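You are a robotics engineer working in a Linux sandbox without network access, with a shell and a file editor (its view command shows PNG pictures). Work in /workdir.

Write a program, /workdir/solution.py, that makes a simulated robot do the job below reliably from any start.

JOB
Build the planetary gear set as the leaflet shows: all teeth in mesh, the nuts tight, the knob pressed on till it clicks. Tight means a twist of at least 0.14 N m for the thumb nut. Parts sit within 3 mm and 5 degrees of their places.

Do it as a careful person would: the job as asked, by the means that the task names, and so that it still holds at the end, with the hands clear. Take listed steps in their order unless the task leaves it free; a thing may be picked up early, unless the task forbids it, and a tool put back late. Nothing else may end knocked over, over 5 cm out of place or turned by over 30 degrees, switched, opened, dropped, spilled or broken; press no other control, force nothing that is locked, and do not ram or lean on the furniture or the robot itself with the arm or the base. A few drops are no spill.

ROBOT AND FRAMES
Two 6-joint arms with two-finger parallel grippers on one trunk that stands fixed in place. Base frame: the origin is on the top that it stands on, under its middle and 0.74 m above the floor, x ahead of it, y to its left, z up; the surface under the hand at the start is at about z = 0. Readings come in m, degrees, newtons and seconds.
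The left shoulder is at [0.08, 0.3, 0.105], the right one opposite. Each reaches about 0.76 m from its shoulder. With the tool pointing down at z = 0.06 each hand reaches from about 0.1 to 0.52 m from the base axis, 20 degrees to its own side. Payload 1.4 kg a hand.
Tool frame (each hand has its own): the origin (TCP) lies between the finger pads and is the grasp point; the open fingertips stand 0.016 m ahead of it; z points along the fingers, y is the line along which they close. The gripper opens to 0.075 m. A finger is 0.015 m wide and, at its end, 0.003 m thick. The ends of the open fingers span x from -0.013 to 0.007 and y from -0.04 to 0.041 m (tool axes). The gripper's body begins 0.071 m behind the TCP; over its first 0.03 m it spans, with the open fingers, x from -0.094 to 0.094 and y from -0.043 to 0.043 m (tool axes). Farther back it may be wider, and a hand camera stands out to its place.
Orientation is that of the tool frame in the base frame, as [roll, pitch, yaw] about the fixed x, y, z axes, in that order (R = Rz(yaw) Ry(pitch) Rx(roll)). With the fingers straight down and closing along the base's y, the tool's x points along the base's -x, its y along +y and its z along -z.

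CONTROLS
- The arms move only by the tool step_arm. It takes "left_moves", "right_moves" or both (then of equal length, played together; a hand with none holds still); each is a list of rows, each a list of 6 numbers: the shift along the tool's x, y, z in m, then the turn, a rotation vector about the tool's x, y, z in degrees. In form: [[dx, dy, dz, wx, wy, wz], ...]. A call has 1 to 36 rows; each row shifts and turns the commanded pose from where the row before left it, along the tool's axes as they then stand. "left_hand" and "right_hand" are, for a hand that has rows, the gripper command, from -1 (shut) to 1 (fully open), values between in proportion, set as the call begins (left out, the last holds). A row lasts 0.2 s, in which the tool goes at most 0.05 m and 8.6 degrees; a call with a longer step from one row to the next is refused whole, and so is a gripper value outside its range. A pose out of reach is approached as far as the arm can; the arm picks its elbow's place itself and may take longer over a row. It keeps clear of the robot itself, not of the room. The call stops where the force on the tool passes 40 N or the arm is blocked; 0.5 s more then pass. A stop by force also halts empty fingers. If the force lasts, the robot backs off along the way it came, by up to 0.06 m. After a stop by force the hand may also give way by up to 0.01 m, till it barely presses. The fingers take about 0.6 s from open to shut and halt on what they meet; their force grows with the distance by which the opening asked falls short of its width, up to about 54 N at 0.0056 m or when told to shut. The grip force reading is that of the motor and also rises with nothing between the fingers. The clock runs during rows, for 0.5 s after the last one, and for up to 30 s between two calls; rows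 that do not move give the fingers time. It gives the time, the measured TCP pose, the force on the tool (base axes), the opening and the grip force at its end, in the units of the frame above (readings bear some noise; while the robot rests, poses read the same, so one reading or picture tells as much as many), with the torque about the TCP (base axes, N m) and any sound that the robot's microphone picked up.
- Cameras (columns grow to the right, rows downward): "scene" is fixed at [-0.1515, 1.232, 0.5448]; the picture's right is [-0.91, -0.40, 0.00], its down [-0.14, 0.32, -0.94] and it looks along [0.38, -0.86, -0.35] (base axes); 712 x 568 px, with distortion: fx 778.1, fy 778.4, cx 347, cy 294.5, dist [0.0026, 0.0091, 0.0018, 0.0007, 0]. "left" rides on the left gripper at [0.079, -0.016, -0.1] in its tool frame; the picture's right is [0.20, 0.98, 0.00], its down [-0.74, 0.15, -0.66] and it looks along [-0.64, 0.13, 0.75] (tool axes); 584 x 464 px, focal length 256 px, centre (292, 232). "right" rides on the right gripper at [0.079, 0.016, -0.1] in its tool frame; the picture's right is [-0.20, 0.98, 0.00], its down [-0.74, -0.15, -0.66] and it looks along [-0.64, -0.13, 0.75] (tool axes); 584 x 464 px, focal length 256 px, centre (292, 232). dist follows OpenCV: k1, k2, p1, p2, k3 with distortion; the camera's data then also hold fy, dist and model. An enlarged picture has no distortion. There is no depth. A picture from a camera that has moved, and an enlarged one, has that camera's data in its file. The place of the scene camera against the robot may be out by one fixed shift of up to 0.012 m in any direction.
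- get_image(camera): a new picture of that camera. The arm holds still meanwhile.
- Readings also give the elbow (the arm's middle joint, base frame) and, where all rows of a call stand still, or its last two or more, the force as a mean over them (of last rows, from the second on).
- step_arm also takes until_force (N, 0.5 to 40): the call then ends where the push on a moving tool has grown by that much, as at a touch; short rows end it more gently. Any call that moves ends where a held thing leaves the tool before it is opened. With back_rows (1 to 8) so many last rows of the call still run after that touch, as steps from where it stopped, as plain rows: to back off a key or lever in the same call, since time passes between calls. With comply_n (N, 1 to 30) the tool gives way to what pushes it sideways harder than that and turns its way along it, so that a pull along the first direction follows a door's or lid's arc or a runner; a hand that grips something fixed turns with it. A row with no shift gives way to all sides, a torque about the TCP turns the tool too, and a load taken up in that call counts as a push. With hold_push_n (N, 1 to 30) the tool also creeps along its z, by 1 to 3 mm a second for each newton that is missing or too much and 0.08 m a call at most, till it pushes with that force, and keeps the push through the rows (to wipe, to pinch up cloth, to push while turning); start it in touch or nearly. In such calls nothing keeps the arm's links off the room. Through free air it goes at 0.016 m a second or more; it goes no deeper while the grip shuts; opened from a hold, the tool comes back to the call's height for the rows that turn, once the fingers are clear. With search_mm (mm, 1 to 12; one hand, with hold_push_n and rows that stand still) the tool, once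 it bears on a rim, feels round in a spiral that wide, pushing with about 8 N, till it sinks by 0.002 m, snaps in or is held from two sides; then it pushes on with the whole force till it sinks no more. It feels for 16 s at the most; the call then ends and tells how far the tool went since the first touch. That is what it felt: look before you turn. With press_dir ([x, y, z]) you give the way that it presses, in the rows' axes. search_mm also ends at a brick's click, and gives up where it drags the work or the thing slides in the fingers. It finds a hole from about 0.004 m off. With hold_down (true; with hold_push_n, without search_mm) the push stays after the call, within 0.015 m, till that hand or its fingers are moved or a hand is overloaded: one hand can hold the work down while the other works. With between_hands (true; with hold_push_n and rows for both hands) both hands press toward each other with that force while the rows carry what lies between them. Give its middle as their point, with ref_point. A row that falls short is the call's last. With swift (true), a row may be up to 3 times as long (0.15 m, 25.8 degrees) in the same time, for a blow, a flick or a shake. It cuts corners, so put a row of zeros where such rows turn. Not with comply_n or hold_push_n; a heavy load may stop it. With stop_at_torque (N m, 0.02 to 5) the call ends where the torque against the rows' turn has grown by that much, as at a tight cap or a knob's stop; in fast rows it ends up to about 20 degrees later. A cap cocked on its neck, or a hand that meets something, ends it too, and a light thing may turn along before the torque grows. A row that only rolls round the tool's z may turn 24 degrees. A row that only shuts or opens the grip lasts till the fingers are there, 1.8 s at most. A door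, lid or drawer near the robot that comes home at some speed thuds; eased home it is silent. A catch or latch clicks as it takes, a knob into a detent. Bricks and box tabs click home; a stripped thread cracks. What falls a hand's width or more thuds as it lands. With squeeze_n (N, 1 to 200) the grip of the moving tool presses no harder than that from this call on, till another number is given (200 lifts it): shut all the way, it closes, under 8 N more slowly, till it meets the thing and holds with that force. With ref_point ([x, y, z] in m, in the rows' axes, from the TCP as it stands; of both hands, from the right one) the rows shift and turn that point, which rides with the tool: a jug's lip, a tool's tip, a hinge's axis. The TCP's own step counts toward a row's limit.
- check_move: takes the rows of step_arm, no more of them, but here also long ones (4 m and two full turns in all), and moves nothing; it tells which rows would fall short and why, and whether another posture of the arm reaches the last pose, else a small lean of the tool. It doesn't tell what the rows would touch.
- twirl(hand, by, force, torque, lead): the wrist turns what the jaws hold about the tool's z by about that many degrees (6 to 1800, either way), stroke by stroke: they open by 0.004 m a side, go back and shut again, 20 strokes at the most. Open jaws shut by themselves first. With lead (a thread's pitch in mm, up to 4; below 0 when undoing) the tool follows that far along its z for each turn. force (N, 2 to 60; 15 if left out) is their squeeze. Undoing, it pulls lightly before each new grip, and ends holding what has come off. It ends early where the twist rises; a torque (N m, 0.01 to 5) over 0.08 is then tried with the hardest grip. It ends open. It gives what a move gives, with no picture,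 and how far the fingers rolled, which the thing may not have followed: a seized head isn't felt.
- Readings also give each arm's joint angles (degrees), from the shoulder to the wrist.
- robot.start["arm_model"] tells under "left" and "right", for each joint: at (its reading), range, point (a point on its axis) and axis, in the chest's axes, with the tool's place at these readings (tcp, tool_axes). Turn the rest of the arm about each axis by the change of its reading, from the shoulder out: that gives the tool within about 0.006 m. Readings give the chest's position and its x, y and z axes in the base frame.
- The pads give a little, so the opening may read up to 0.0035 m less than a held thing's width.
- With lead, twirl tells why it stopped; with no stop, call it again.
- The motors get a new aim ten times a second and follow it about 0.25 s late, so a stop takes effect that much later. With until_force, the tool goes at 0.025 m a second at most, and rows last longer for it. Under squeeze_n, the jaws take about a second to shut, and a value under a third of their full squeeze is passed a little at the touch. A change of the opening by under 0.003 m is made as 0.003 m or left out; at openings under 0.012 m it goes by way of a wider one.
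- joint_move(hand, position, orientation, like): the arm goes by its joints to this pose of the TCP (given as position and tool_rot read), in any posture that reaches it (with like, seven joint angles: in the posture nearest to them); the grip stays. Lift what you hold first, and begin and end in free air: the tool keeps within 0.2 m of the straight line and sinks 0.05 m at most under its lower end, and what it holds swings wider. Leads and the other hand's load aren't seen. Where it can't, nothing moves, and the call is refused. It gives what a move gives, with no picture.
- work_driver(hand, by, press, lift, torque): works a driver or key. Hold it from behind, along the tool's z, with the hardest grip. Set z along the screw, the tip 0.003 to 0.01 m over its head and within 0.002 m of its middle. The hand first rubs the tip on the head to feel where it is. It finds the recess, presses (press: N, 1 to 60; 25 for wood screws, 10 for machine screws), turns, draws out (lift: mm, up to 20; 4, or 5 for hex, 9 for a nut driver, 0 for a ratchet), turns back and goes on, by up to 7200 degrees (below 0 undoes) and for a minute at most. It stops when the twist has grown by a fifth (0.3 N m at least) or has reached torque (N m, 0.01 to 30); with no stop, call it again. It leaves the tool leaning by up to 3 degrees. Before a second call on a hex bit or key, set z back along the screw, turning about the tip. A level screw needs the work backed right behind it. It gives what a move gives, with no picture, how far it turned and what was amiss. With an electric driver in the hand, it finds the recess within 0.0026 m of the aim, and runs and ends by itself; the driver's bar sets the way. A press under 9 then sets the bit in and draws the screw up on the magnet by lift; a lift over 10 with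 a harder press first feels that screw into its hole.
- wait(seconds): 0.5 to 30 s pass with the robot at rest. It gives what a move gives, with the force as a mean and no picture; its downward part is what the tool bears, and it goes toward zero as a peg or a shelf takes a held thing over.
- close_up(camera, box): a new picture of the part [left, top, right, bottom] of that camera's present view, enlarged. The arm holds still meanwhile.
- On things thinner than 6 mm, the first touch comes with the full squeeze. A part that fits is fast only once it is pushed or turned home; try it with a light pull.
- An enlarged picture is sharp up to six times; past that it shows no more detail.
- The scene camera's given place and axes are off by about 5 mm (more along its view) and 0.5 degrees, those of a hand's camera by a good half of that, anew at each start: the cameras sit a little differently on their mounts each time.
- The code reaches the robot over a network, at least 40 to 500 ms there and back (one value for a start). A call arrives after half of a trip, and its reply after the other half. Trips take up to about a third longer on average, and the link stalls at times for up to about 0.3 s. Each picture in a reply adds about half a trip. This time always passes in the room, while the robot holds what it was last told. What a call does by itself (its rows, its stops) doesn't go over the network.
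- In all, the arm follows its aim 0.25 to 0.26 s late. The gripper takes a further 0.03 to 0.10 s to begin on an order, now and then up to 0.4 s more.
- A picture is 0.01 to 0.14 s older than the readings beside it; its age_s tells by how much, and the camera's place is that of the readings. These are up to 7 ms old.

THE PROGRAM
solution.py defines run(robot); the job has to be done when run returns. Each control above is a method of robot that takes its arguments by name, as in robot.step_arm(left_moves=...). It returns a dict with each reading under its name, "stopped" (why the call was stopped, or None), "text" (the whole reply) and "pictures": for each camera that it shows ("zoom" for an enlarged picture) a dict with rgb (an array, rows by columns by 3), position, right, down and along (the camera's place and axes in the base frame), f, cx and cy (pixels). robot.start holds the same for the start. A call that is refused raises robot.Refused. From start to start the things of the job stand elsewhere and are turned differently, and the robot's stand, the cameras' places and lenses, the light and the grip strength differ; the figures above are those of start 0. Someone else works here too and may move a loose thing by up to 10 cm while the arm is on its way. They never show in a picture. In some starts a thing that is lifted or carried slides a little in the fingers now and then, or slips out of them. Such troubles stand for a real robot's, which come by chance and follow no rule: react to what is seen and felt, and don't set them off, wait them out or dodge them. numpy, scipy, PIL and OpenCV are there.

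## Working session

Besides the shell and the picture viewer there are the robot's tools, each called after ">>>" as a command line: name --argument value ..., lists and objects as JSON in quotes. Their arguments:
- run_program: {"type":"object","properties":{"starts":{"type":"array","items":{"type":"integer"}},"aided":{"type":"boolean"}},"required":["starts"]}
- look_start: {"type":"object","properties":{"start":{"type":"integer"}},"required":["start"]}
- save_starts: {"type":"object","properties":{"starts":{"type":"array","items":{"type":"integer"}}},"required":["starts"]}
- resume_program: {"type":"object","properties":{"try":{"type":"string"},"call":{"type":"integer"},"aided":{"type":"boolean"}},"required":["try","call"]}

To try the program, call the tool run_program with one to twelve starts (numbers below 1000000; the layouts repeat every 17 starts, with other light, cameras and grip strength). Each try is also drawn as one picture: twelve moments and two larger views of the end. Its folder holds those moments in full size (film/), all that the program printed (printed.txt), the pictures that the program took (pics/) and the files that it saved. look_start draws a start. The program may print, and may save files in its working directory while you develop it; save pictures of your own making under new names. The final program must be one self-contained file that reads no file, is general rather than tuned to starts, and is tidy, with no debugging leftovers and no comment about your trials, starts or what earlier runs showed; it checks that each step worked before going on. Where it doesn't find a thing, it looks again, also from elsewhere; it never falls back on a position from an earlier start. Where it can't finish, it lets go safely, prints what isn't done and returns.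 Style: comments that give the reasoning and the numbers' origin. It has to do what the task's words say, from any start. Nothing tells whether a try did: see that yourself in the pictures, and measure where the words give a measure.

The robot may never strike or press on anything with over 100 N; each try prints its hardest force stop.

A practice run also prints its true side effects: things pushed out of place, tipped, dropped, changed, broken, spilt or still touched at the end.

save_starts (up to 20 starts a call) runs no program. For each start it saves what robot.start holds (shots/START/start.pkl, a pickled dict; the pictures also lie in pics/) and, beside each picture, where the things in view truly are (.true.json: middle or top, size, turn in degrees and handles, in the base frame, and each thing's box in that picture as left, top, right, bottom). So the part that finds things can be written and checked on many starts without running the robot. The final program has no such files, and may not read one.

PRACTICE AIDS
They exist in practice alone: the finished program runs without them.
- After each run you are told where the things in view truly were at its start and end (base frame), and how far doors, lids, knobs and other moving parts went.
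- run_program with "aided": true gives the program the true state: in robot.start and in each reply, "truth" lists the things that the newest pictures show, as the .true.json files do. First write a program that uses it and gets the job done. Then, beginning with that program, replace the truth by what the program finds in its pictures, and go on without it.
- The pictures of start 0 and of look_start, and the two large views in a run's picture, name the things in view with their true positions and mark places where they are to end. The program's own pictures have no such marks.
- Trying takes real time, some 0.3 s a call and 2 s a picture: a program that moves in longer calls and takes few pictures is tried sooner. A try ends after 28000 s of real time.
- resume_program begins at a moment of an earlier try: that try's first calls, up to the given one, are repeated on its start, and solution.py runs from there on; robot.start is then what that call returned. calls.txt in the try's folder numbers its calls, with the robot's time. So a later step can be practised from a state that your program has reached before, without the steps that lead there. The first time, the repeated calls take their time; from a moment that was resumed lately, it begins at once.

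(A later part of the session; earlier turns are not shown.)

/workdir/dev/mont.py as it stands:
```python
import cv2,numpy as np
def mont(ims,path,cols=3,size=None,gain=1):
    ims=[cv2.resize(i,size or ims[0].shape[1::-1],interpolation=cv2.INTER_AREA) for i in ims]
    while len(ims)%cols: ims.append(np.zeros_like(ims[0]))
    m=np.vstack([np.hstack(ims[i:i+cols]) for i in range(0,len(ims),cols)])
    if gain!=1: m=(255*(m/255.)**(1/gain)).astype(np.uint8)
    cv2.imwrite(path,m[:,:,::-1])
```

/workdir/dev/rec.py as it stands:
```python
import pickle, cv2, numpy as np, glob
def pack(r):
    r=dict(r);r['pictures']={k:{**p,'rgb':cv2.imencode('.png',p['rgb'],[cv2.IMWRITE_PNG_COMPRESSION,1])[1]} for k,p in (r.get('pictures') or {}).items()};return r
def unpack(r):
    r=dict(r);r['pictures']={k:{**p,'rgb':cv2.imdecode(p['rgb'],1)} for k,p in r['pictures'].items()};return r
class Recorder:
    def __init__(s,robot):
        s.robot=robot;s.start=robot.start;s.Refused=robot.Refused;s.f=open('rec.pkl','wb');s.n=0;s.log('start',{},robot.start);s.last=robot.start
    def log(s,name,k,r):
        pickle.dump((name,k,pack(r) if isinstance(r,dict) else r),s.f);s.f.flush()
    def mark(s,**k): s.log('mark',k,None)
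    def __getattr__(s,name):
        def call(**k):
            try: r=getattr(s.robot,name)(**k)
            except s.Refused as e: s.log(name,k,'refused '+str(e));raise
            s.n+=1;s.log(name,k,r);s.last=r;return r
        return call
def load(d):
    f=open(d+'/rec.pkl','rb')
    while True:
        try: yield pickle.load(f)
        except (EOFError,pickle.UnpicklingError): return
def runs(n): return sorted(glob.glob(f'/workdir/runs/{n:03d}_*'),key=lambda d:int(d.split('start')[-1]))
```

>>> run_program --starts '[0,1,2,3,4,5,6,7,8]' --aided true

```text
start 0: the program ran to its end; ended at 89 s after 101 calls; force stops 0; side effects: none; picture: runs/012_start0/film.png
truly, at the start (base frame, m): gear stand middle [0.32, 0.087, 0.038], turned -87.0 degrees; short spacer middle [0.435, 0.359, 0.004], turned -168.0 degrees; sealed bearing middle [0.42, 0.491, 0.004], turned 102.0 degrees; planet gear middle [0.343, 0.309, 0.011], turned -128.0 degrees; sun gear middle [0.254, 0.222, 0.019], turned 26.0 degrees; short spacer middle [0.33, 0.201, 0.004], turned 150.0 degrees; sealed bearing middle [0.203, 0.444, 0.004], turned -86.0 degrees; ring gear middle [0.366, -0.306, 0.009], turned 55.0 degrees; planet gear middle [0.181, 0.219, 0.011], turned -20.0 degrees; short spacer middle [0.401, -0.061, 0.004], turned -57.0 degrees; sealed bearing middle [0.45, 0.271, 0.004], turned 144.0 degrees; planet gear middle [0.455, 0.097, 0.011], turned 20.0 degrees; long spacer middle [0.182, -0.164, 0.013], turned 70.0 degrees; thumb nut middle [0.449, -0.068, 0.007], turned -129.0 degrees; thumb nut middle [0.468, 0.176, 0.007], turned 72.0 degrees; hand knob middle [0.511, 0.431, 0.021], turned -164.0 degrees
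truly, at the end (base frame, m): gear stand middle [0.32, 0.087, 0.038], turned -87.0 degrees; short spacer middle [0.435, 0.359, 0.004], turned -168.0 degrees; sealed bearing middle [0.42, 0.491, 0.004], turned 102.0 degrees; planet gear middle [0.343, 0.309, 0.011], turned -128.0 degrees; sun gear middle [0.254, 0.222, 0.019], turned 26.0 degrees; long spacer middle [0.247, -0.126, 0.013], turned 120.0 degrees; short spacer middle [0.33, 0.201, 0.004], turned 150.0 degrees; sealed bearing middle [0.203, 0.444, 0.004], turned -86.0 degrees; ring gear middle [0.366, -0.306, 0.009], turned 55.0 degrees; planet gear middle [0.181, 0.219, 0.011], turned -20.0 degrees; long spacer middle [0.274, -0.174, 0.013], turned 106.0 degrees; short spacer middle [0.401, -0.061, 0.004], turned -57.0 degrees; sealed bearing middle [0.45, 0.271, 0.004], turned 144.0 degrees; planet gear middle [0.455, 0.097, 0.011], turned 20.0 degrees; carrier plate middle [0.168, 0.018, 0.004], turned 15.0 degrees; thumb nut middle [0.449, -0.068, 0.007], turned -129.0 degrees

start 1: the program ran to its end; ended at 101 s after 101 calls; force stops 0; side effects: none; picture: runs/012_start1/film.png
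truly, at the start (base frame, m): gear stand middle [0.463, -0.307, 0.038], turned -46.0 degrees; short spacer middle [0.284, 0.039, 0.004], turned 84.0 degrees; sealed bearing middle [0.221, -0.179, 0.004], turned 16.0 degrees; planet gear middle [0.285, -0.241, 0.011], turned -33.0 degrees; sun gear middle [0.298, -0.126, 0.019], turned 164.0 degrees; long spacer middle [0.439, -0.12, 0.013], turned 83.0 degrees; short spacer middle [0.159, -0.271, 0.004], turned -176.0 degrees; sealed bearing middle [0.385, -0.078, 0.004], turned 89.0 degrees; ring gear middle [0.823, -0.399, 0.009], turned -176.0 degrees; planet gear middle [0.366, 0.089, 0.011], turned -140.0 degrees; long spacer middle [0.377, -0.387, 0.013], turned 61.0 degrees; short spacer middle [0.361, -0.253, 0.004], turned -8.0 degrees; sealed bearing middle [0.38, -0.157, 0.004], turned 13.0 degrees; planet gear middle [0.099, -0.134, 0.011], turned -143.0 degrees; long spacer middle [0.685, -0.431, 0.013], turned 170.0 degrees; carrier plate middle [0.287, -0.495, 0.004], turned 143.0 degrees
truly, at the end (base frame, m): gear stand middle [0.463, -0.307, 0.038], turned -46.0 degrees; short spacer middle [0.284, 0.039, 0.004], turned 84.0 degrees; sealed bearing middle [0.221, -0.179, 0.004], turned 16.0 degrees; planet gear middle [0.285, -0.241, 0.011], turned -33.0 degrees; sun gear middle [0.298, -0.126, 0.019], turned 164.0 degrees; long spacer middle [0.439, -0.12, 0.013], turned 83.0 degrees; short spacer middle [0.159, -0.271, 0.004], turned -176.0 degrees; sealed bearing middle [0.385, -0.078, 0.004], turned 89.0 degrees; ring gear middle [0.823, -0.399, 0.009], turned -176.0 degrees; planet gear middle [0.366, 0.089, 0.011], turned -140.0 degrees; long spacer middle [0.377, -0.387, 0.013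], turned 61.0 degrees; short spacer middle [0.361, -0.253, 0.004], turned -8.0 degrees; sealed bearing middle [0.38, -0.157, 0.004], turned 13.0 degrees; planet gear middle [0.099, -0.134, 0.011], turned -143.0 degrees; long spacer middle [0.685, -0.431, 0.013], turned 170.0 degrees; carrier plate middle [0.287, -0.495, 0.004], turned 143.0 degrees

start 2: the program ran to its end; ended at 97 s after 101 calls; force stops 0; side effects: none; picture: runs/012_start2/film.png
truly, at the start (base frame, m): gear stand middle [0.446, -0.383, 0.038], turned -48.0 degrees; short spacer middle [0.331, -0.106, 0.004], turned -27.0 degrees; sealed bearing middle [0.356, -0.507, 0.004], turned -44.0 degrees; planet gear middle [0.12, -0.207, 0.011], turned 122.0 degrees; sun gear middle [0.211, -0.212, 0.019], turned -54.0 degrees; long spacer middle [0.273, -0.46, 0.013], turned -59.0 degrees; short spacer middle [0.377, -0.287, 0.004], turned -77.0 degrees; sealed bearing middle [0.193, -0.123, 0.004], turned -26.0 degrees; ring gear middle [0.615, -0.499, 0.009], turned -44.0 degrees; planet gear middle [0.302, 0.019, 0.011], turned -84.0 degrees; long spacer middle [0.319, -0.438, 0.013], turned 14.0 degrees; short spacer middle [0.558, -0.293, 0.004], turned -21.0 degrees; sealed bearing middle [0.466, -0.212, 0.004], turned -83.0 degrees; planet gear middle [0.304, -0.299, 0.011], turned 65.0 degrees; long spacer middle [0.452, -0.545, 0.013], turned 131.0 degrees; carrier plate middle [0.522, -0.678, 0.004], turned 150.0 degrees
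truly, at the end (base frame, m): gear stand middle [0.446, -0.383, 0.038], turned -48.0 degrees; short spacer middle [0.331, -0.106, 0.004], turned -27.0 degrees; sealed bearing middle [0.356, -0.507, 0.004], turned -44.0 degrees; planet gear middle [0.12, -0.207, 0.011], turned 122.0 degrees; sun gear middle [0.211, -0.212, 0.019], turned -54.0 degrees; long spacer middle [0.273, -0.46, 0.013], turned -59.0 degrees; short spacer middle [0.377, -0.287, 0.004], turned -77.0 degrees; sealed bearing middle [0.193, -0.123, 0.004], turned -26.0 degrees; ring gear middle [0.615, -0.499, 0.009], turned -44.0 degrees; planet gear middle [0.302, 0.019, 0.011], turned -84.0 degrees; long spacer middle [0.319, -0.438, 0.013], turned 14.0 degrees; short spacer middle [0.558, -0.293, 0.004], turned -21.0 degrees; sealed bearing middle [0.466, -0.212, 0.004], turned -83.0 degrees; planet gear middle [0.304, -0.299, 0.011], turned 65.0 degrees; long spacer middle [0.452, -0.545, 0.013], turned 131.0 degrees; carrier plate middle [0.522, -0.678, 0.004], turned 150.0 degrees

start 3: the program ran to its end; ended at 103 s after 101 calls; force stops 0; side effects: none; picture: runs/012_start3/film.png
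truly, at the start (base frame, m): gear stand middle [0.336, -0.434, 0.038], turned 64.0 degrees; short spacer middle [0.216, -0.054, 0.004], turned -173.0 degrees; sealed bearing middle [0.272, -0.012, 0.004], turned 36.0 degrees; sun gear middle [0.491, -0.061, 0.019], turned -121.0 degrees; long spacer middle [0.283, -0.208, 0.013], turned 167.0 degrees; short spacer middle [0.37, -0.192, 0.004], turned 2.0 degrees; sealed bearing middle [0.334, -0.268, 0.004], turned 99.0 degrees; ring gear middle [0.426, -0.652, 0.009], turned 161.0 degrees; planet gear middle [0.144, -0.201, 0.011], turned -61.0 degrees; long spacer middle [0.13, -0.454, 0.013], turned 42.0 degrees; short spacer middle [0.304, -0.113, 0.004], turned 111.0 degrees; sealed bearing middle [0.508, 0.017, 0.004], turned -110.0 degrees; planet gear middle [0.42, -0.187, 0.011], turned -84.0 degrees; long spacer middle [0.407, -0.247, 0.013], turned 148.0 degrees; carrier plate middle [0.152, -0.369, 0.004], turned 92.0 degrees; thumb nut middle [0.147, -0.511, 0.007], turned -43.0 degrees
truly, at the end (base frame, m): gear stand middle [0.336, -0.434, 0.038], turned 64.0 degrees; short spacer middle [0.216, -0.054, 0.004], turned -173.0 degrees; sealed bearing middle [0.272, -0.012, 0.004], turned 36.0 degrees; sun gear middle [0.491, -0.061, 0.019], turned -121.0 degrees; long spacer middle [0.283, -0.208, 0.013], turned 167.0 degrees; short spacer middle [0.37, -0.192, 0.004], turned 2.0 degrees; sealed bearing middle [0.334, -0.268, 0.004], turned 99.0 degrees; ring gear middle [0.426, -0.652, 0.009], turned 161.0 degrees; planet gear middle [0.144, -0.201, 0.011], turned -61.0 degrees; long spacer middle [0.13, -0.454, 0.013], turned 42.0 degrees; short spacer middle [0.304, -0.113, 0.004], turned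 111.0 degrees; sealed bearing middle [0.508, 0.017, 0.004], turned -110.0 degrees; planet gear middle [0.42, -0.187, 0.011], turned -84.0 degrees; long spacer middle [0.407, -0.247, 0.013], turned 148.0 degrees; carrier plate middle [0.152, -0.369, 0.004], turned 92.0 degrees; thumb nut middle [0.147, -0.511, 0.007], turned -43.0 degrees

start 4: the program ran to its end; ended at 99 s after 101 calls; force stops 0; side effects: none; picture: runs/012_start4/film.png
truly, at the start (base frame, m): gear stand middle [0.324, -0.179, 0.038], turned -45.0 degrees; sealed bearing middle [0.448, -0.065, 0.004], turned 166.0 degrees; planet gear middle [0.16, 0.064, 0.011], turned 100.0 degrees; sun gear middle [0.061, 0.057, 0.019], turned 10.0 degrees; long spacer middle [0.347, 0.017, 0.013], turned -146.0 degrees; short spacer middle [0.155, -0.131, 0.004], turned -97.0 degrees; sealed bearing middle [0.285, -0.047, 0.004], turned -125.0 degrees; ring gear middle [0.703, -0.347, 0.009], turned 22.0 degrees; planet gear middle [0.068, -0.087, 0.011], turned -30.0 degrees; long spacer middle [0.162, -0.028, 0.013], turned -157.0 degrees; short spacer middle [0.239, 0.177, 0.004], turned -124.0 degrees; sealed bearing middle [0.001, -0.118, 0.004], turned -59.0 degrees; planet gear middle [0.142, 0.226, 0.011], turned 171.0 degrees; carrier plate middle [0.47, -0.376, 0.004], turned -114.0 degrees; thumb nut middle [0.465, -0.245, 0.007], turned -127.0 degrees; thumb nut middle [0.421, -0.274, 0.007], turned 113.0 degrees
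truly, at the end (base frame, m): gear stand middle [0.324, -0.179, 0.038], turned -45.0 degrees; short spacer middle [0.23, -0.345, 0.004], turned -161.0 degrees; planet gear middle [0.16, 0.064, 0.011], turned 100.0 degrees; sun gear middle [0.061, 0.057, 0.019], turned 10.0 degrees; long spacer middle [0.347, 0.017, 0.013], turned -146.0 degrees; short spacer middle [0.155, -0.131, 0.004], turned -97.0 degrees; sealed bearing middle [0.285, -0.047, 0.004], turned -125.0 degrees; ring gear middle [0.703, -0.347, 0.009], turned 22.0 degrees; planet gear middle [0.068, -0.087, 0.011], turned -30.0 degrees; long spacer middle [0.162, -0.028, 0.013], turned -157.0 degrees; short spacer middle [0.239, 0.177, 0.004], turned -124.0 degrees; sealed bearing middle [0.001, -0.118, 0.004], turned -59.0 degrees; planet gear middle [0.142, 0.226, 0.011], turned 171.0 degrees; long spacer middle [0.268, -0.362, 0.013], turned -178.0 degrees; carrier plate middle [0.47, -0.376, 0.004], turned -114.0 degrees; thumb nut middle [0.465, -0.245, 0.007], turned -127.0 degrees

start 5: the program ran to its end; ended at 75 s after 101 calls; force stops 0; side effects: none; picture: runs/012_start5/film.png
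truly, at the start (base frame, m): gear stand middle [0.416, -0.268, 0.038], turned -43.0 degrees; short spacer middle [0.484, -0.142, 0.004], turned 146.0 degrees; sealed bearing middle [0.28, -0.15, 0.004], turned 178.0 degrees; planet gear middle [0.133, -0.207, 0.011], turned -112.0 degrees; long spacer middle [0.557, -0.305, 0.013], turned 70.0 degrees; short spacer middle [0.314, -0.077, 0.004], turned -154.0 degrees; sealed bearing middle [0.245, -0.189, 0.004], turned 91.0 degrees; ring gear middle [0.77, -0.479, 0.009], turned 31.0 degrees; planet gear middle [0.321, -0.435, 0.011], turned -2.0 degrees; long spacer middle [0.514, -0.164, 0.013], turned 7.0 degrees; short spacer middle [0.203, -0.325, 0.004], turned -1.0 degrees; sealed bearing middle [0.583, -0.268, 0.004], turned -163.0 degrees; planet gear middle [0.38, -0.11, 0.011], turned 131.0 degrees; long spacer middle [0.387, -0.405, 0.013], turned 150.0 degrees; carrier plate middle [0.643, -0.63, 0.004], turned 88.0 degrees; thumb nut middle [0.713, -0.354, 0.007], turned 166.0 degrees
truly, at the end (base frame, m): gear stand middle [0.416, -0.268, 0.038], turned -43.0 degrees; short spacer middle [0.484, -0.142, 0.004], turned 146.0 degrees; sealed bearing middle [0.28, -0.15, 0.004], turned 178.0 degrees; planet gear middle [0.133, -0.207, 0.011], turned -112.0 degrees; sun gear middle [0.361, 0.078, 0.019], turned 68.0 degrees; long spacer middle [0.557, -0.305, 0.013], turned 70.0 degrees; short spacer middle [0.314, -0.077, 0.004], turned -154.0 degrees; sealed bearing middle [0.245, -0.189, 0.004], turned 91.0 degrees; ring gear middle [0.77, -0.479, 0.009], turned 31.0 degrees; planet gear middle [0.321, -0.435, 0.011], turned -2.0 degrees; long spacer middle [0.514, -0.164, 0.013], turned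 7.0 degrees; short spacer middle [0.203, -0.325, 0.004], turned -1.0 degrees; sealed bearing middle [0.583, -0.268, 0.004], turned -163.0 degrees; planet gear middle [0.38, -0.11, 0.011], turned 131.0 degrees; long spacer middle [0.387, -0.405, 0.013], turned 150.0 degrees; carrier plate middle [0.643, -0.63, 0.004], turned 88.0 degrees

start 6: the program ran to its end; ended at 85 s after 101 calls; force stops 0; side effects: none; picture: runs/012_start6/film.png
truly, at the start (base frame, m): gear stand middle [0.38, -0.3, 0.038], turned -42.0 degrees; sealed bearing middle [0.16, 0.055, 0.004], turned 36.0 degrees; planet gear middle [0.237, -0.084, 0.011], turned -41.0 degrees; sun gear middle [0.22, 0.028, 0.019], turned -48.0 degrees; long spacer middle [0.457, -0.455, 0.013], turned -26.0 degrees; short spacer middle [0.471, -0.407, 0.004], turned -36.0 degrees; sealed bearing middle [0.119, -0.061, 0.004], turned 167.0 degrees; ring gear middle [0.652, -0.437, 0.009], turned -144.0 degrees; planet gear middle [0.217, -0.165, 0.011], turned 30.0 degrees; long spacer middle [0.332, -0.45, 0.013], turned 172.0 degrees; short spacer middle [0.539, -0.397, 0.004], turned -66.0 degrees; sealed bearing middle [0.253, -0.348, 0.004], turned -70.0 degrees; planet gear middle [0.134, -0.368, 0.011], turned 20.0 degrees; long spacer middle [0.451, -0.159, 0.013], turned -155.0 degrees; carrier plate middle [0.416, -0.576, 0.004], turned -178.0 degrees; thumb nut middle [0.503, -0.357, 0.007], turned 124.0 degrees
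truly, at the end (base frame, m): gear stand middle [0.38, -0.3, 0.038], turned -42.0 degrees; short spacer middle [0.292, -0.197, 0.004], turned 113.0 degrees; sealed bearing middle [0.16, 0.055, 0.004], turned 36.0 degrees; planet gear middle [0.237, -0.084, 0.011], turned -41.0 degrees; sun gear middle [0.22, 0.028, 0.019], turned -48.0 degrees; long spacer middle [0.457, -0.455, 0.013], turned -26.0 degrees; short spacer middle [0.471, -0.407, 0.004], turned -36.0 degrees; ring gear middle [0.652, -0.437, 0.009], turned -144.0 degrees; planet gear middle [0.217, -0.165, 0.011], turned 30.0 degrees; long spacer middle [0.332, -0.45, 0.013], turned 172.0 degrees; short spacer middle [0.539, -0.397, 0.004], turned -66.0 degrees; sealed bearing middle [0.253, -0.348, 0.004], turned -70.0 degrees; long spacer middle [0.451, -0.159, 0.013], turned -155.0 degrees; carrier plate middle [0.416, -0.576, 0.004], turned -178.0 degrees; thumb nut middle [0.503, -0.357, 0.007], turned 124.0 degrees; thumb nut middle [0.181, -0.248, 0.007], turned 55.0 degrees

start 7: the program ran to its end; ended at 90 s after 101 calls; force stops 0; side effects: none; picture: runs/012_start7/film.png
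truly, at the start (base frame, m): gear stand middle [0.372, 0.195, 0.038], turned 176.0 degrees; sealed bearing middle [0.188, 0.299, 0.004], turned 151.0 degrees; planet gear middle [0.385, 0.343, 0.011], turned -97.0 degrees; sun gear middle [0.423, 0.595, 0.019], turned -83.0 degrees; long spacer middle [0.281, 0.048, 0.013], turned 82.0 degrees; short spacer middle [0.151, 0.169, 0.004], turned -89.0 degrees; sealed bearing middle [0.213, 0.423, 0.004], turned -107.0 degrees; ring gear middle [0.408, -0.209, 0.009], turned 14.0 degrees; planet gear middle [0.128, 0.454, 0.011], turned -156.0 degrees; short spacer middle [0.312, 0.538, 0.004], turned 98.0 degrees; sealed bearing middle [0.437, 0.479, 0.004], turned 30.0 degrees; planet gear middle [0.268, 0.335, 0.011], turned 108.0 degrees; long spacer middle [0.487, -0.038, 0.013], turned -114.0 degrees; carrier plate middle [0.354, 0.025, 0.004], turned -97.0 degrees; thumb nut middle [0.225, 0.164, 0.007], turned 73.0 degrees; thumb nut middle [0.231, 0.226, 0.007], turned 65.0 degrees
truly, at the end (base frame, m): gear stand middle [0.372, 0.195, 0.038], turned 176.0 degrees; sealed bearing middle [0.188, 0.299, 0.004], turned 151.0 degrees; planet gear middle [0.385, 0.343, 0.011], turned -97.0 degrees; sun gear middle [0.423, 0.595, 0.019], turned -83.0 degrees; long spacer middle [0.281, 0.048, 0.013], turned 82.0 degrees; short spacer middle [0.151, 0.169, 0.004], turned -89.0 degrees; sealed bearing middle [0.213, 0.423, 0.004], turned -107.0 degrees; ring gear middle [0.408, -0.209, 0.009], turned 14.0 degrees; planet gear middle [0.128, 0.454, 0.011], turned -156.0 degrees; short spacer middle [0.312, 0.538, 0.004], turned 98.0 degrees; sealed bearing middle [0.437, 0.479, 0.004], turned 30.0 degrees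; planet gear middle [0.268, 0.335, 0.011], turned 108.0 degrees; long spacer middle [0.487, -0.038, 0.013], turned -114.0 degrees; carrier plate middle [0.354, 0.025, 0.004], turned -97.0 degrees; thumb nut middle [0.225, 0.164, 0.007], turned 73.0 degrees; thumb nut middle [0.231, 0.226, 0.007], turned 65.0 degrees

start 8: the program ran to its end; ended at 108 s after 101 calls; force stops 0; side effects: none; picture: runs/012_start8/film.png
truly, at the start (base frame, m): gear stand middle [0.398, -0.385, 0.038], turned 34.0 degrees; short spacer middle [0.388, -0.192, 0.004], turned 48.0 degrees; sealed bearing middle [0.225, -0.163, 0.004], turned 139.0 degrees; planet gear middle [0.175, -0.341, 0.011], turned 54.0 degrees; sun gear middle [0.071, -0.149, 0.019], turned -156.0 degrees; long spacer middle [0.48, -0.151, 0.013], turned -32.0 degrees; short spacer middle [0.264, -0.291, 0.004], turned -87.0 degrees; sealed bearing middle [0.52, -0.26, 0.004], turned 44.0 degrees; ring gear middle [0.712, -0.446, 0.009], turned -41.0 degrees; planet gear middle [0.469, -0.225, 0.011], turned -48.0 degrees; long spacer middle [0.31, -0.245, 0.013], turned -32.0 degrees; short spacer middle [0.537, -0.424, 0.004], turned 8.0 degrees; sealed bearing middle [0.341, -0.174, 0.004], turned 132.0 degrees; planet gear middle [0.416, -0.125, 0.011], turned -3.0 degrees; long spacer middle [0.479, -0.512, 0.013], turned -9.0 degrees; carrier plate middle [0.533, -0.611, 0.004], turned -99.0 degrees
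truly, at the end (base frame, m): gear stand middle [0.398, -0.385, 0.038], turned 34.0 degrees; short spacer middle [0.388, -0.192, 0.004], turned 48.0 degrees; sealed bearing middle [0.225, -0.163, 0.004], turned 139.0 degrees; planet gear middle [0.175, -0.341, 0.011], turned 54.0 degrees; sun gear middle [0.071, -0.149, 0.019], turned -156.0 degrees; long spacer middle [0.48, -0.151, 0.013], turned -32.0 degrees; short spacer middle [0.264, -0.291, 0.004], turned -87.0 degrees; sealed bearing middle [0.52, -0.26, 0.004], turned 44.0 degrees; ring gear middle [0.712, -0.446, 0.009], turned -41.0 degrees; planet gear middle [0.469, -0.225, 0.011], turned -48.0 degrees; long spacer middle [0.31, -0.245, 0.013], turned -32.0 degrees; short spacer middle [0.537, -0.424, 0.004], turned 8.0 degrees; sealed bearing middle [0.341, -0.174, 0.004], turned 132.0 degrees; planet gear middle [0.416, -0.125, 0.011], turned -3.0 degrees; long spacer middle [0.479, -0.512, 0.013], turned -9.0 degrees; carrier plate middle [0.533, -0.611, 0.004], turned -99.0 degrees
```

>>> run_program --starts '[9,10,11,12,13,14,15,16]' --aided true

```text
start 9: the program ran to its end; ended at 81 s after 101 calls; force stops 0; side effects: none; picture: runs/013_start9/film.png
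truly, at the start (base frame, m): gear stand middle [0.187, -0.414, 0.038], turned 66.0 degrees; short spacer middle [0.267, -0.528, 0.004], turned -11.0 degrees; sealed bearing middle [0.436, -0.293, 0.004], turned 124.0 degrees; sun gear middle [0.376, -0.16, 0.019], turned -76.0 degrees; long spacer middle [0.357, -0.43, 0.013], turned -160.0 degrees; short spacer middle [0.171, -0.062, 0.004], turned -52.0 degrees; sealed bearing middle [0.433, -0.391, 0.004], turned 61.0 degrees; ring gear middle [0.749, -0.456, 0.009], turned 20.0 degrees; planet gear middle [0.313, -0.306, 0.011], turned 152.0 degrees; long spacer middle [0.469, -0.451, 0.013], turned -91.0 degrees; short spacer middle [0.358, -0.227, 0.004], turned -17.0 degrees; sealed bearing middle [0.215, -0.027, 0.004], turned -90.0 degrees; planet gear middle [0.213, -0.134, 0.011], turned -166.0 degrees; long spacer middle [0.461, -0.534, 0.013], turned -90.0 degrees; carrier plate middle [0.568, -0.553, 0.004], turned -107.0 degrees; thumb nut middle [0.577, -0.425, 0.007], turned -6.0 degrees
truly, at the end (base frame, m): gear stand middle [0.187, -0.414, 0.038], turned 66.0 degrees; short spacer middle [0.267, -0.528, 0.004], turned -11.0 degrees; sealed bearing middle [0.436, -0.293, 0.004], turned 124.0 degrees; planet gear middle [0.035, -0.144, 0.011], turned -71.0 degrees; sun gear middle [0.376, -0.16, 0.019], turned -76.0 degrees; long spacer middle [0.357, -0.43, 0.013], turned -160.0 degrees; short spacer middle [0.171, -0.062, 0.004], turned -52.0 degrees; sealed bearing middle [0.433, -0.391, 0.004], turned 61.0 degrees; ring gear middle [0.749, -0.456, 0.009], turned 20.0 degrees; planet gear middle [0.313, -0.306, 0.011], turned 152.0 degrees; long spacer middle [0.469, -0.451, 0.013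], turned -91.0 degrees; short spacer middle [0.358, -0.227, 0.004], turned -17.0 degrees; sealed bearing middle [0.215, -0.027, 0.004], turned -90.0 degrees; planet gear middle [0.213, -0.134, 0.011], turned -166.0 degrees; long spacer middle [0.461, -0.534, 0.013], turned -90.0 degrees; carrier plate middle [0.568, -0.553, 0.004], turned -107.0 degrees

start 10: the program ran to its end; ended at 74 s after 101 calls; force stops 0; side effects: none; picture: runs/013_start10/film.png
truly, at the start (base frame, m): gear stand middle [0.349, -0.331, 0.038], turned -47.0 degrees; short spacer middle [0.209, -0.275, 0.004], turned 26.0 degrees; sealed bearing middle [0.415, -0.22, 0.004], turned 90.0 degrees; planet gear middle [0.178, -0.121, 0.011], turned -2.0 degrees; long spacer middle [0.616, -0.542, 0.013], turned 16.0 degrees; short spacer middle [0.103, -0.051, 0.004], turned -112.0 degrees; sealed bearing middle [0.217, -0.378, 0.004], turned 48.0 degrees; ring gear middle [0.663, -0.426, 0.009], turned -28.0 degrees; planet gear middle [0.312, -0.132, 0.011], turned -10.0 degrees; long spacer middle [0.464, -0.559, 0.013], turned 161.0 degrees; short spacer middle [0.444, -0.498, 0.004], turned -96.0 degrees; sealed bearing middle [0.165, -0.256, 0.004], turned 8.0 degrees; planet gear middle [0.259, -0.072, 0.011], turned -95.0 degrees; long spacer middle [0.43, -0.414, 0.013], turned 65.0 degrees; carrier plate middle [0.231, -0.484, 0.004], turned 55.0 degrees; thumb nut middle [0.339, -0.677, 0.007], turned -100.0 degrees
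truly, at the end (base frame, m): gear stand middle [0.349, -0.331, 0.038], turned -47.0 degrees; short spacer middle [0.209, -0.275, 0.004], turned 26.0 degrees; sealed bearing middle [0.415, -0.22, 0.004], turned 90.0 degrees; planet gear middle [0.178, -0.121, 0.011], turned -2.0 degrees; sun gear middle [0.019, -0.09, 0.019], turned 30.0 degrees; long spacer middle [0.616, -0.542, 0.013], turned 16.0 degrees; short spacer middle [0.103, -0.051, 0.004], turned -112.0 degrees; sealed bearing middle [0.217, -0.378, 0.004], turned 48.0 degrees; ring gear middle [0.663, -0.426, 0.009], turned -28.0 degrees; planet gear middle [0.312, -0.132, 0.011], turned -10.0 degrees; long spacer middle [0.464, -0.559, 0.013], turned 161.0 degrees; short spacer middle [0.444, -0.498, 0.004], turned -96.0 degrees; sealed bearing middle [0.165, -0.256, 0.004], turned 8.0 degrees; planet gear middle [0.259, -0.072, 0.011], turned -95.0 degrees; long spacer middle [0.43, -0.414, 0.013], turned 65.0 degrees; carrier plate middle [0.231, -0.484, 0.004], turned 55.0 degrees

start 11: the program ran to its end; ended at 108 s after 101 calls; force stops 0; side effects: none; picture: runs/013_start11/film.png
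truly, at the start (base frame, m): gear stand middle [0.31, 0.164, 0.038], turned -97.0 degrees; short spacer middle [0.429, 0.22, 0.004], turned 124.0 degrees; sealed bearing middle [0.407, 0.279, 0.004], turned -174.0 degrees; planet gear middle [0.458, 0.528, 0.011], turned 19.0 degrees; sun gear middle [0.34, 0.515, 0.019], turned -22.0 degrees; short spacer middle [0.445, 0.078, 0.004], turned -42.0 degrees; sealed bearing middle [0.365, 0.434, 0.004], turned -56.0 degrees; ring gear middle [0.39, -0.171, 0.009], turned 170.0 degrees; planet gear middle [0.403, 0.348, 0.011], turned -108.0 degrees; long spacer middle [0.265, -0.132, 0.013], turned -51.0 degrees; short spacer middle [0.449, 0.162, 0.004], turned -167.0 degrees; sealed bearing middle [0.262, 0.387, 0.004], turned 108.0 degrees; planet gear middle [0.243, 0.322, 0.011], turned 96.0 degrees; long spacer middle [0.11, 0.098, 0.013], turned -127.0 degrees; carrier plate middle [0.124, -0.126, 0.004], turned 7.0 degrees; thumb nut middle [0.152, 0.289, 0.007], turned -72.0 degrees
truly, at the end (base frame, m): gear stand middle [0.31, 0.164, 0.038], turned -97.0 degrees; short spacer middle [0.429, 0.22, 0.004], turned 124.0 degrees; sealed bearing middle [0.407, 0.279, 0.004], turned -174.0 degrees; planet gear middle [0.458, 0.528, 0.011], turned 19.0 degrees; sun gear middle [0.34, 0.515, 0.019], turned -22.0 degrees; short spacer middle [0.445, 0.078, 0.004], turned -42.0 degrees; sealed bearing middle [0.365, 0.434, 0.004], turned -56.0 degrees; ring gear middle [0.39, -0.171, 0.009], turned 170.0 degrees; planet gear middle [0.403, 0.348, 0.011], turned -108.0 degrees; short spacer middle [0.449, 0.162, 0.004], turned -167.0 degrees; sealed bearing middle [0.262, 0.387, 0.004], turned 108.0 degrees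; planet gear middle [0.243, 0.322, 0.011], turned 96.0 degrees; long spacer middle [0.11, 0.098, 0.013], turned -127.0 degrees; carrier plate middle [0.124, -0.126, 0.004], turned 7.0 degrees; thumb nut middle [0.299, 0.026, 0.007], turned 149.0 degrees; thumb nut middle [0.152, 0.289, 0.007], turned -72.0 degrees

start 12: the program ran to its end; ended at 106 s after 101 calls; force stops 0; side effects: none; picture: runs/013_start12/film.png
truly, at the start (base frame, m): gear stand middle [0.431, -0.287, 0.038], turned -40.0 degrees; short spacer middle [0.373, -0.388, 0.004], turned -138.0 degrees; sealed bearing middle [0.254, -0.201, 0.004], turned -87.0 degrees; planet gear middle [0.227, -0.01, 0.011], turned -131.0 degrees; sun gear middle [0.394, -0.133, 0.019], turned -60.0 degrees; long spacer middle [0.505, -0.553, 0.013], turned -154.0 degrees; short spacer middle [0.463, -0.065, 0.004], turned 79.0 degrees; sealed bearing middle [0.035, -0.11, 0.004], turned 30.0 degrees; ring gear middle [0.744, -0.402, 0.009], turned -105.0 degrees; planet gear middle [0.278, -0.066, 0.011], turned 159.0 degrees; long spacer middle [0.236, -0.293, 0.013], turned -84.0 degrees; short spacer middle [0.17, -0.282, 0.004], turned 101.0 degrees; sealed bearing middle [0.185, 0.024, 0.004], turned -141.0 degrees; planet gear middle [0.102, 0.059, 0.011], turned 30.0 degrees; long spacer middle [0.406, -0.417, 0.013], turned 113.0 degrees; carrier plate middle [0.68, -0.574, 0.004], turned -129.0 degrees
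truly, at the end (base frame, m): gear stand middle [0.431, -0.287, 0.038], turned -40.0 degrees; short spacer middle [0.373, -0.388, 0.004], turned -138.0 degrees; sealed bearing middle [0.254, -0.201, 0.004], turned -87.0 degrees; planet gear middle [0.227, -0.01, 0.011], turned -131.0 degrees; sun gear middle [0.394, -0.133, 0.019], turned -60.0 degrees; long spacer middle [0.505, -0.553, 0.013], turned -154.0 degrees; sealed bearing middle [0.035, -0.11, 0.004], turned 30.0 degrees; ring gear middle [0.744, -0.402, 0.009], turned -105.0 degrees; planet gear middle [0.278, -0.066, 0.011], turned 159.0 degrees; long spacer middle [0.236, -0.293, 0.013], turned -84.0 degrees; short spacer middle [0.17, -0.282, 0.004], turned 101.0 degrees; sealed bearing middle [0.185, 0.024, 0.004], turned -141.0 degrees; planet gear middle [0.102, 0.059, 0.011], turned 30.0 degrees; long spacer middle [0.406, -0.417, 0.013], turned 113.0 degrees; carrier plate middle [0.68, -0.574, 0.004], turned -129.0 degrees; thumb nut middle [0.515, -0.414, 0.007], turned -99.0 degrees

start 13: the program ran to its end; ended at 91 s after 101 calls; force stops 0; side effects: none; picture: runs/013_start13/film.png
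truly, at the start (base frame, m): gear stand middle [0.447, -0.326, 0.038], turned -50.0 degrees; short spacer middle [0.379, -0.528, 0.004], turned 0.0 degrees; sealed bearing middle [0.542, -0.211, 0.004], turned 96.0 degrees; planet gear middle [0.462, -0.1, 0.011], turned 95.0 degrees; sun gear middle [0.185, -0.05, 0.019], turned -37.0 degrees; long spacer middle [0.494, -0.151, 0.013], turned 149.0 degrees; short spacer middle [0.25, -0.369, 0.004], turned -92.0 degrees; sealed bearing middle [0.354, -0.194, 0.004], turned -4.0 degrees; ring gear middle [0.807, -0.389, 0.009], turned 109.0 degrees; planet gear middle [0.273, -0.433, 0.011], turned -107.0 degrees; long spacer middle [0.498, -0.435, 0.013], turned -166.0 degrees; short spacer middle [0.532, -0.408, 0.004], turned 45.0 degrees; sealed bearing middle [0.432, 0.036, 0.004], turned 25.0 degrees; planet gear middle [0.219, -0.237, 0.011], turned 8.0 degrees; long spacer middle [0.595, -0.22, 0.013], turned -150.0 degrees; carrier plate middle [0.663, -0.581, 0.004], turned 176.0 degrees
truly, at the end (base frame, m): gear stand middle [0.447, -0.326, 0.038], turned -50.0 degrees; short spacer middle [0.379, -0.528, 0.004], turned 0.0 degrees; sealed bearing middle [0.542, -0.211, 0.004], turned 96.0 degrees; planet gear middle [0.462, -0.1, 0.011], turned 95.0 degrees; sun gear middle [0.185, -0.05, 0.019], turned -37.0 degrees; long spacer middle [0.494, -0.151, 0.013], turned 149.0 degrees; short spacer middle [0.25, -0.369, 0.004], turned -92.0 degrees; sealed bearing middle [0.354, -0.194, 0.004], turned -4.0 degrees; ring gear middle [0.807, -0.389, 0.009], turned 109.0 degrees; planet gear middle [0.273, -0.433, 0.011], turned -107.0 degrees; long spacer middle [0.498, -0.435, 0.013], turned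 -166.0 degrees; short spacer middle [0.532, -0.408, 0.004], turned 45.0 degrees; sealed bearing middle [0.432, 0.036, 0.004], turned 25.0 degrees; planet gear middle [0.219, -0.237, 0.011], turned 8.0 degrees; long spacer middle [0.595, -0.22, 0.013], turned -150.0 degrees; carrier plate middle [0.663, -0.581, 0.004], turned 176.0 degrees

start 14: the program ran to its end; ended at 73 s after 101 calls; force stops 0; side effects: none; picture: runs/013_start14/film.png
truly, at the start (base frame, m): gear stand middle [0.293, 0.074, 0.038], turned -94.0 degrees; short spacer middle [0.354, 0.219, 0.004], turned -156.0 degrees; sealed bearing middle [0.319, 0.268, 0.004], turned 165.0 degrees; planet gear middle [0.22, 0.423, 0.011], turned -59.0 degrees; sun gear middle [0.46, 0.299, 0.019], turned 42.0 degrees; sealed bearing middle [0.204, 0.186, 0.004], turned -179.0 degrees; ring gear middle [0.519, -0.239, 0.009], turned -13.0 degrees; planet gear middle [0.173, 0.28, 0.011], turned 110.0 degrees; long spacer middle [0.477, -0.045, 0.013], turned 85.0 degrees; short spacer middle [0.431, 0.099, 0.004], turned 146.0 degrees; sealed bearing middle [0.414, 0.031, 0.004], turned -114.0 degrees; planet gear middle [0.44, 0.159, 0.011], turned 134.0 degrees; long spacer middle [0.411, -0.136, 0.013], turned -125.0 degrees; carrier plate middle [0.185, -0.223, 0.004], turned 112.0 degrees; thumb nut middle [0.414, -0.022, 0.007], turned -149.0 degrees; thumb nut middle [0.276, -0.303, 0.007], turned -126.0 degrees
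truly, at the end (base frame, m): gear stand middle [0.293, 0.074, 0.038], turned -94.0 degrees; short spacer middle [0.354, 0.219, 0.004], turned -156.0 degrees; sealed bearing middle [0.319, 0.268, 0.004], turned 165.0 degrees; planet gear middle [0.22, 0.423, 0.011], turned -59.0 degrees; sun gear middle [0.46, 0.299, 0.019], turned 42.0 degrees; sealed bearing middle [0.204, 0.186, 0.004], turned -179.0 degrees; ring gear middle [0.519, -0.239, 0.009], turned -13.0 degrees; planet gear middle [0.173, 0.28, 0.011], turned 110.0 degrees; short spacer middle [0.431, 0.099, 0.004], turned 146.0 degrees; sealed bearing middle [0.414, 0.031, 0.004], turned -114.0 degrees; planet gear middle [0.44, 0.159, 0.011], turned 134.0 degrees; long spacer middle [0.411, -0.136, 0.013], turned -125.0 degrees; carrier plate middle [0.185, -0.223, 0.004], turned 112.0 degrees; thumb nut middle [0.414, -0.022, 0.007], turned -149.0 degrees; hand knob middle [0.374, 0.31, 0.021], turned 176.0 degrees

start 15: the program ran to its end; ended at 73 s after 101 calls; force stops 0; side effects: none; picture: runs/013_start15/film.png
truly, at the start (base frame, m): gear stand middle [0.345, -0.247, 0.038], turned 126.0 degrees; short spacer middle [0.291, -0.378, 0.004], turned 98.0 degrees; sealed bearing middle [0.191, -0.295, 0.004], turned 116.0 degrees; planet gear middle [0.035, -0.097, 0.011], turned 147.0 degrees; sun gear middle [0.327, -0.01, 0.019], turned -172.0 degrees; long spacer middle [0.399, -0.355, 0.013], turned 116.0 degrees; sealed bearing middle [0.163, -0.065, 0.004], turned 124.0 degrees; ring gear middle [0.649, -0.422, 0.009], turned 35.0 degrees; planet gear middle [0.407, -0.076, 0.011], turned 115.0 degrees; long spacer middle [0.227, -0.389, 0.013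], turned -120.0 degrees; sealed bearing middle [0.496, -0.22, 0.004], turned 106.0 degrees; planet gear middle [0.229, 0.004, 0.011], turned 100.0 degrees; long spacer middle [0.58, -0.293, 0.013], turned 38.0 degrees; carrier plate middle [0.492, -0.489, 0.004], turned 71.0 degrees; thumb nut middle [0.476, -0.131, 0.007], turned -168.0 degrees; thumb nut middle [0.342, -0.463, 0.007], turned 179.0 degrees
truly, at the end (base frame, m): gear stand middle [0.345, -0.247, 0.038], turned 126.0 degrees; short spacer middle [0.291, -0.378, 0.004], turned 98.0 degrees; sealed bearing middle [0.191, -0.295, 0.004], turned 116.0 degrees; planet gear middle [0.035, -0.097, 0.011], turned 147.0 degrees; sun gear middle [0.327, -0.01, 0.019], turned -172.0 degrees; long spacer middle [0.399, -0.355, 0.013], turned 116.0 degrees; short spacer middle [0.354, 0.039, 0.004], turned 40.0 degrees; sealed bearing middle [0.163, -0.065, 0.004], turned 124.0 degrees; ring gear middle [0.649, -0.422, 0.009], turned 35.0 degrees; planet gear middle [0.407, -0.076, 0.011], turned 115.0 degrees; long spacer middle [0.227, -0.389, 0.013], turned -120.0 degrees; short spacer middle [0.33, 0.112, 0.004], turned -69.0 degrees; sealed bearing middle [0.496, -0.22, 0.004], turned 106.0 degrees; planet gear middle [0.229, 0.004, 0.011], turned 100.0 degrees; long spacer middle [0.58, -0.293, 0.013], turned 38.0 degrees; carrier plate middle [0.492, -0.489, 0.004], turned 71.0 degrees

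start 16: the program ran to its end; ended at 70 s after 101 calls; force stops 0; side effects: none; picture: runs/013_start16/film.png
truly, at the start (base frame, m): gear stand middle [0.301, 0.058, 0.038], turned -92.0 degrees; short spacer middle [0.395, 0.181, 0.004], turned -153.0 degrees; sealed bearing middle [0.334, -0.063, 0.004], turned 50.0 degrees; sun gear middle [0.475, 0.407, 0.019], turned 38.0 degrees; long spacer middle [0.167, 0.166, 0.013], turned 92.0 degrees; short spacer middle [0.472, -0.056, 0.004], turned -159.0 degrees; sealed bearing middle [0.307, 0.18, 0.004], turned 63.0 degrees; ring gear middle [0.52, -0.254, 0.009], turned 27.0 degrees; planet gear middle [0.093, 0.153, 0.011], turned 153.0 degrees; long spacer middle [0.439, -0.014, 0.013], turned -154.0 degrees; short spacer middle [0.148, 0.214, 0.004], turned 166.0 degrees; sealed bearing middle [0.232, 0.452, 0.004], turned 173.0 degrees; planet gear middle [0.361, 0.404, 0.011], turned -79.0 degrees; long spacer middle [0.345, 0.251, 0.013], turned 161.0 degrees; carrier plate middle [0.278, -0.227, 0.004], turned -101.0 degrees; thumb nut middle [0.15, 0.025, 0.007], turned -111.0 degrees
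truly, at the end (base frame, m): gear stand middle [0.301, 0.058, 0.038], turned -92.0 degrees; short spacer middle [0.395, 0.181, 0.004], turned -153.0 degrees; sealed bearing middle [0.334, -0.063, 0.004], turned 50.0 degrees; planet gear middle [0.253, 0.365, 0.011], turned 57.0 degrees; sun gear middle [0.475, 0.407, 0.019], turned 38.0 degrees; long spacer middle [0.167, 0.166, 0.013], turned 92.0 degrees; short spacer middle [0.472, -0.056, 0.004], turned -159.0 degrees; sealed bearing middle [0.307, 0.18, 0.004], turned 63.0 degrees; ring gear middle [0.52, -0.254, 0.009], turned 27.0 degrees; planet gear middle [0.093, 0.153, 0.011], turned 153.0 degrees; long spacer middle [0.439, -0.014, 0.013], turned -154.0 degrees; sealed bearing middle [0.232, 0.452, 0.004], turned 173.0 degrees; planet gear middle [0.361, 0.404, 0.011], turned -79.0 degrees; long spacer middle [0.345, 0.251, 0.013], turned 161.0 degrees; carrier plate middle [0.278, -0.227, 0.004], turned -101.0 degrees; thumb nut middle [0.15, 0.025, 0.007], turned -111.0 degrees
```

```bash
cd /workdir/dev; cat > mktruth.py <<'E'
from rec import *
import collections
out={}
for d in runs(12)+runs(13):
    s=int(d.split('start')[-1]);T={}
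    for n,k,r in load(d):
        if isinstance(r,dict) and r.get('truth'):
            tr=r['truth'];tr=tr['things'] if isinstance(tr,dict) else tr
            for t in tr: T[(t['name'],round(t['centre'][0],2),round(t['centre'][1],2))]=t
    out[s]=list(T.values());c=collections.Counter(t['name'] for t in out[s])
    want={'gear stand':1,'short spacer':3,'sealed bearing':3,'planet gear':3,'sun gear':1,'ring gear':1,'long spacer':3,'carrier plate':1,'thumb nut':3,'hand knob':1}
    print(s,{k:c[k] for k in want if c[k]!=want[k]},[(t['name'],t['centre'][:2]) for t in out[s] if t['name'] not in want])
    print('    far:',[(t['name'][:5],t['centre'][:2],round(r,2)) for t in out[s] if t['name'] in want for r in [min(np.hypot(t['centre'][0]-.06,t['centre'][1]-y) for y in(.3,-.3))] if r>0.55 or r<0.13])
pickle.dump(out,open('truth.pkl','wb'))
E
python3 mktruth.py
```

```text
0 {'thumb nut': 2} []
    far: []
1 {'thumb nut': 0, 'hand knob': 0} []
    far: [('short', [0.159, -0.271], np.float64(0.1)), ('ring ', [0.823, -0.399], np.float64(0.77)), ('long ', [0.685, -0.431], np.float64(0.64))]
2 {'thumb nut': 0, 'hand knob': 0} []
    far: [('plane', [0.12, -0.207], np.float64(0.11)), ('ring ', [0.615, -0.499], np.float64(0.59)), ('carri', [0.522, -0.678], np.float64(0.6))]
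3 {'thumb nut': 1, 'hand knob': 0} []
    far: [('plane', [0.144, -0.201], np.float64(0.13)), ('carri', [0.152, -0.369], np.float64(0.12))]
4 {'thumb nut': 2, 'hand knob': 0} []
    far: [('ring ', [0.703, -0.347], np.float64(0.64)), ('plane', [0.142, 0.226], np.float64(0.11))]
5 {'thumb nut': 1, 'hand knob': 0} []
    far: [('plane', [0.133, -0.207], np.float64(0.12)), ('ring ', [0.77, -0.479], np.float64(0.73)), ('carri', [0.643, -0.63], np.float64(0.67)), ('thumb', [0.713, -0.354], np.float64(0.66))]
6 {'thumb nut': 2, 'hand knob': 0} []
    far: [('ring ', [0.652, -0.437], np.float64(0.61)), ('plane', [0.134, -0.368], np.float64(0.1))]
7 {'thumb nut': 2, 'hand knob': 0} []
    far: [('seale', [0.188, 0.299], np.float64(0.13))]
8 {'thumb nut': 0, 'hand knob': 0} []
    far: [('plane', [0.175, -0.341], np.float64(0.12)), ('ring ', [0.712, -0.446], np.float64(0.67)), ('carri', [0.533, -0.611], np.float64(0.57))]
9 {'thumb nut': 1, 'hand knob': 0} []
    far: [('ring ', [0.749, -0.456], np.float64(0.71)), ('carri', [0.568, -0.553], np.float64(0.57))]
10 {'thumb nut': 1, 'hand knob': 0} []
    far: [('long ', [0.616, -0.542], np.float64(0.61)), ('ring ', [0.663, -0.426], np.float64(0.62)), ('seale', [0.165, -0.256], np.float64(0.11))]
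11 {'thumb nut': 2, 'hand knob': 0} []
    far: [('thumb', [0.152, 0.289], np.float64(0.09))]
12 {'thumb nut': 0, 'hand knob': 0} []
    far: [('ring ', [0.744, -0.402], np.float64(0.69)), ('short', [0.17, -0.282], np.float64(0.11)), ('carri', [0.68, -0.574], np.float64(0.68))]
13 {'thumb nut': 0, 'hand knob': 0} []
    far: [('ring ', [0.807, -0.389], np.float64(0.75)), ('carri', [0.663, -0.581], np.float64(0.67))]
14 {'thumb nut': 2} []
    far: [('plane', [0.173, 0.28], np.float64(0.11))]
15 {'thumb nut': 2, 'hand knob': 0} []
    far: [('ring ', [0.649, -0.422], np.float64(0.6))]
16 {'thumb nut': 1, 'hand knob': 0} []
    far: [('short', [0.148, 0.214], np.float64(0.12))]
```

```bash
cd /workdir/dev; cat > sv.py <<'E'
from rec import *
from main import *
from mont import mont
class Fake:
    def __init__(s,start): s.start=start
def survey_data(s):
    d=[x for x in runs(12)+runs(13) if x.endswith('start%d'%s)][0];out=[];tiles=[]
    for n,k,r in load(d):
        if n=='start': start=unpack(r)
        if n=='mark': m=k;tiles=[]
        if n=='close_up':
            tiles.append(unpack(r)['pictures']['zoom'])
            if len(tiles)==2: out.append((m['arm'],m['q'],tiles))
    return start,out
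E
cat > t.py <<'E'
from sv import *
ims=[]
for s in range(17):
    st,D=survey_data(s);arm='left' if s in(0,7,11,14,16) else 'right'
    for a,q,t in D:
        if a==arm and q==(10,80): ims.append(np.hstack([x['rgb'] for x in t]))
    if s==0: print([(x['f'],x['cx'],x['cy'],x['position'],x['along']) for x in t])
mont(ims,'a.png',3,(640,254))
E
python3 t.py
```

```text
[(512.1, 584.0, 464.0, array([ 0.2319, -0.4107,  0.3399]), array([-0.5006, -0.5435, -0.6738])), (512.1, 0.0, 464.0, array([ 0.2319, -0.4107,  0.3399]), array([-0.5006, -0.5435, -0.6738]))]
```

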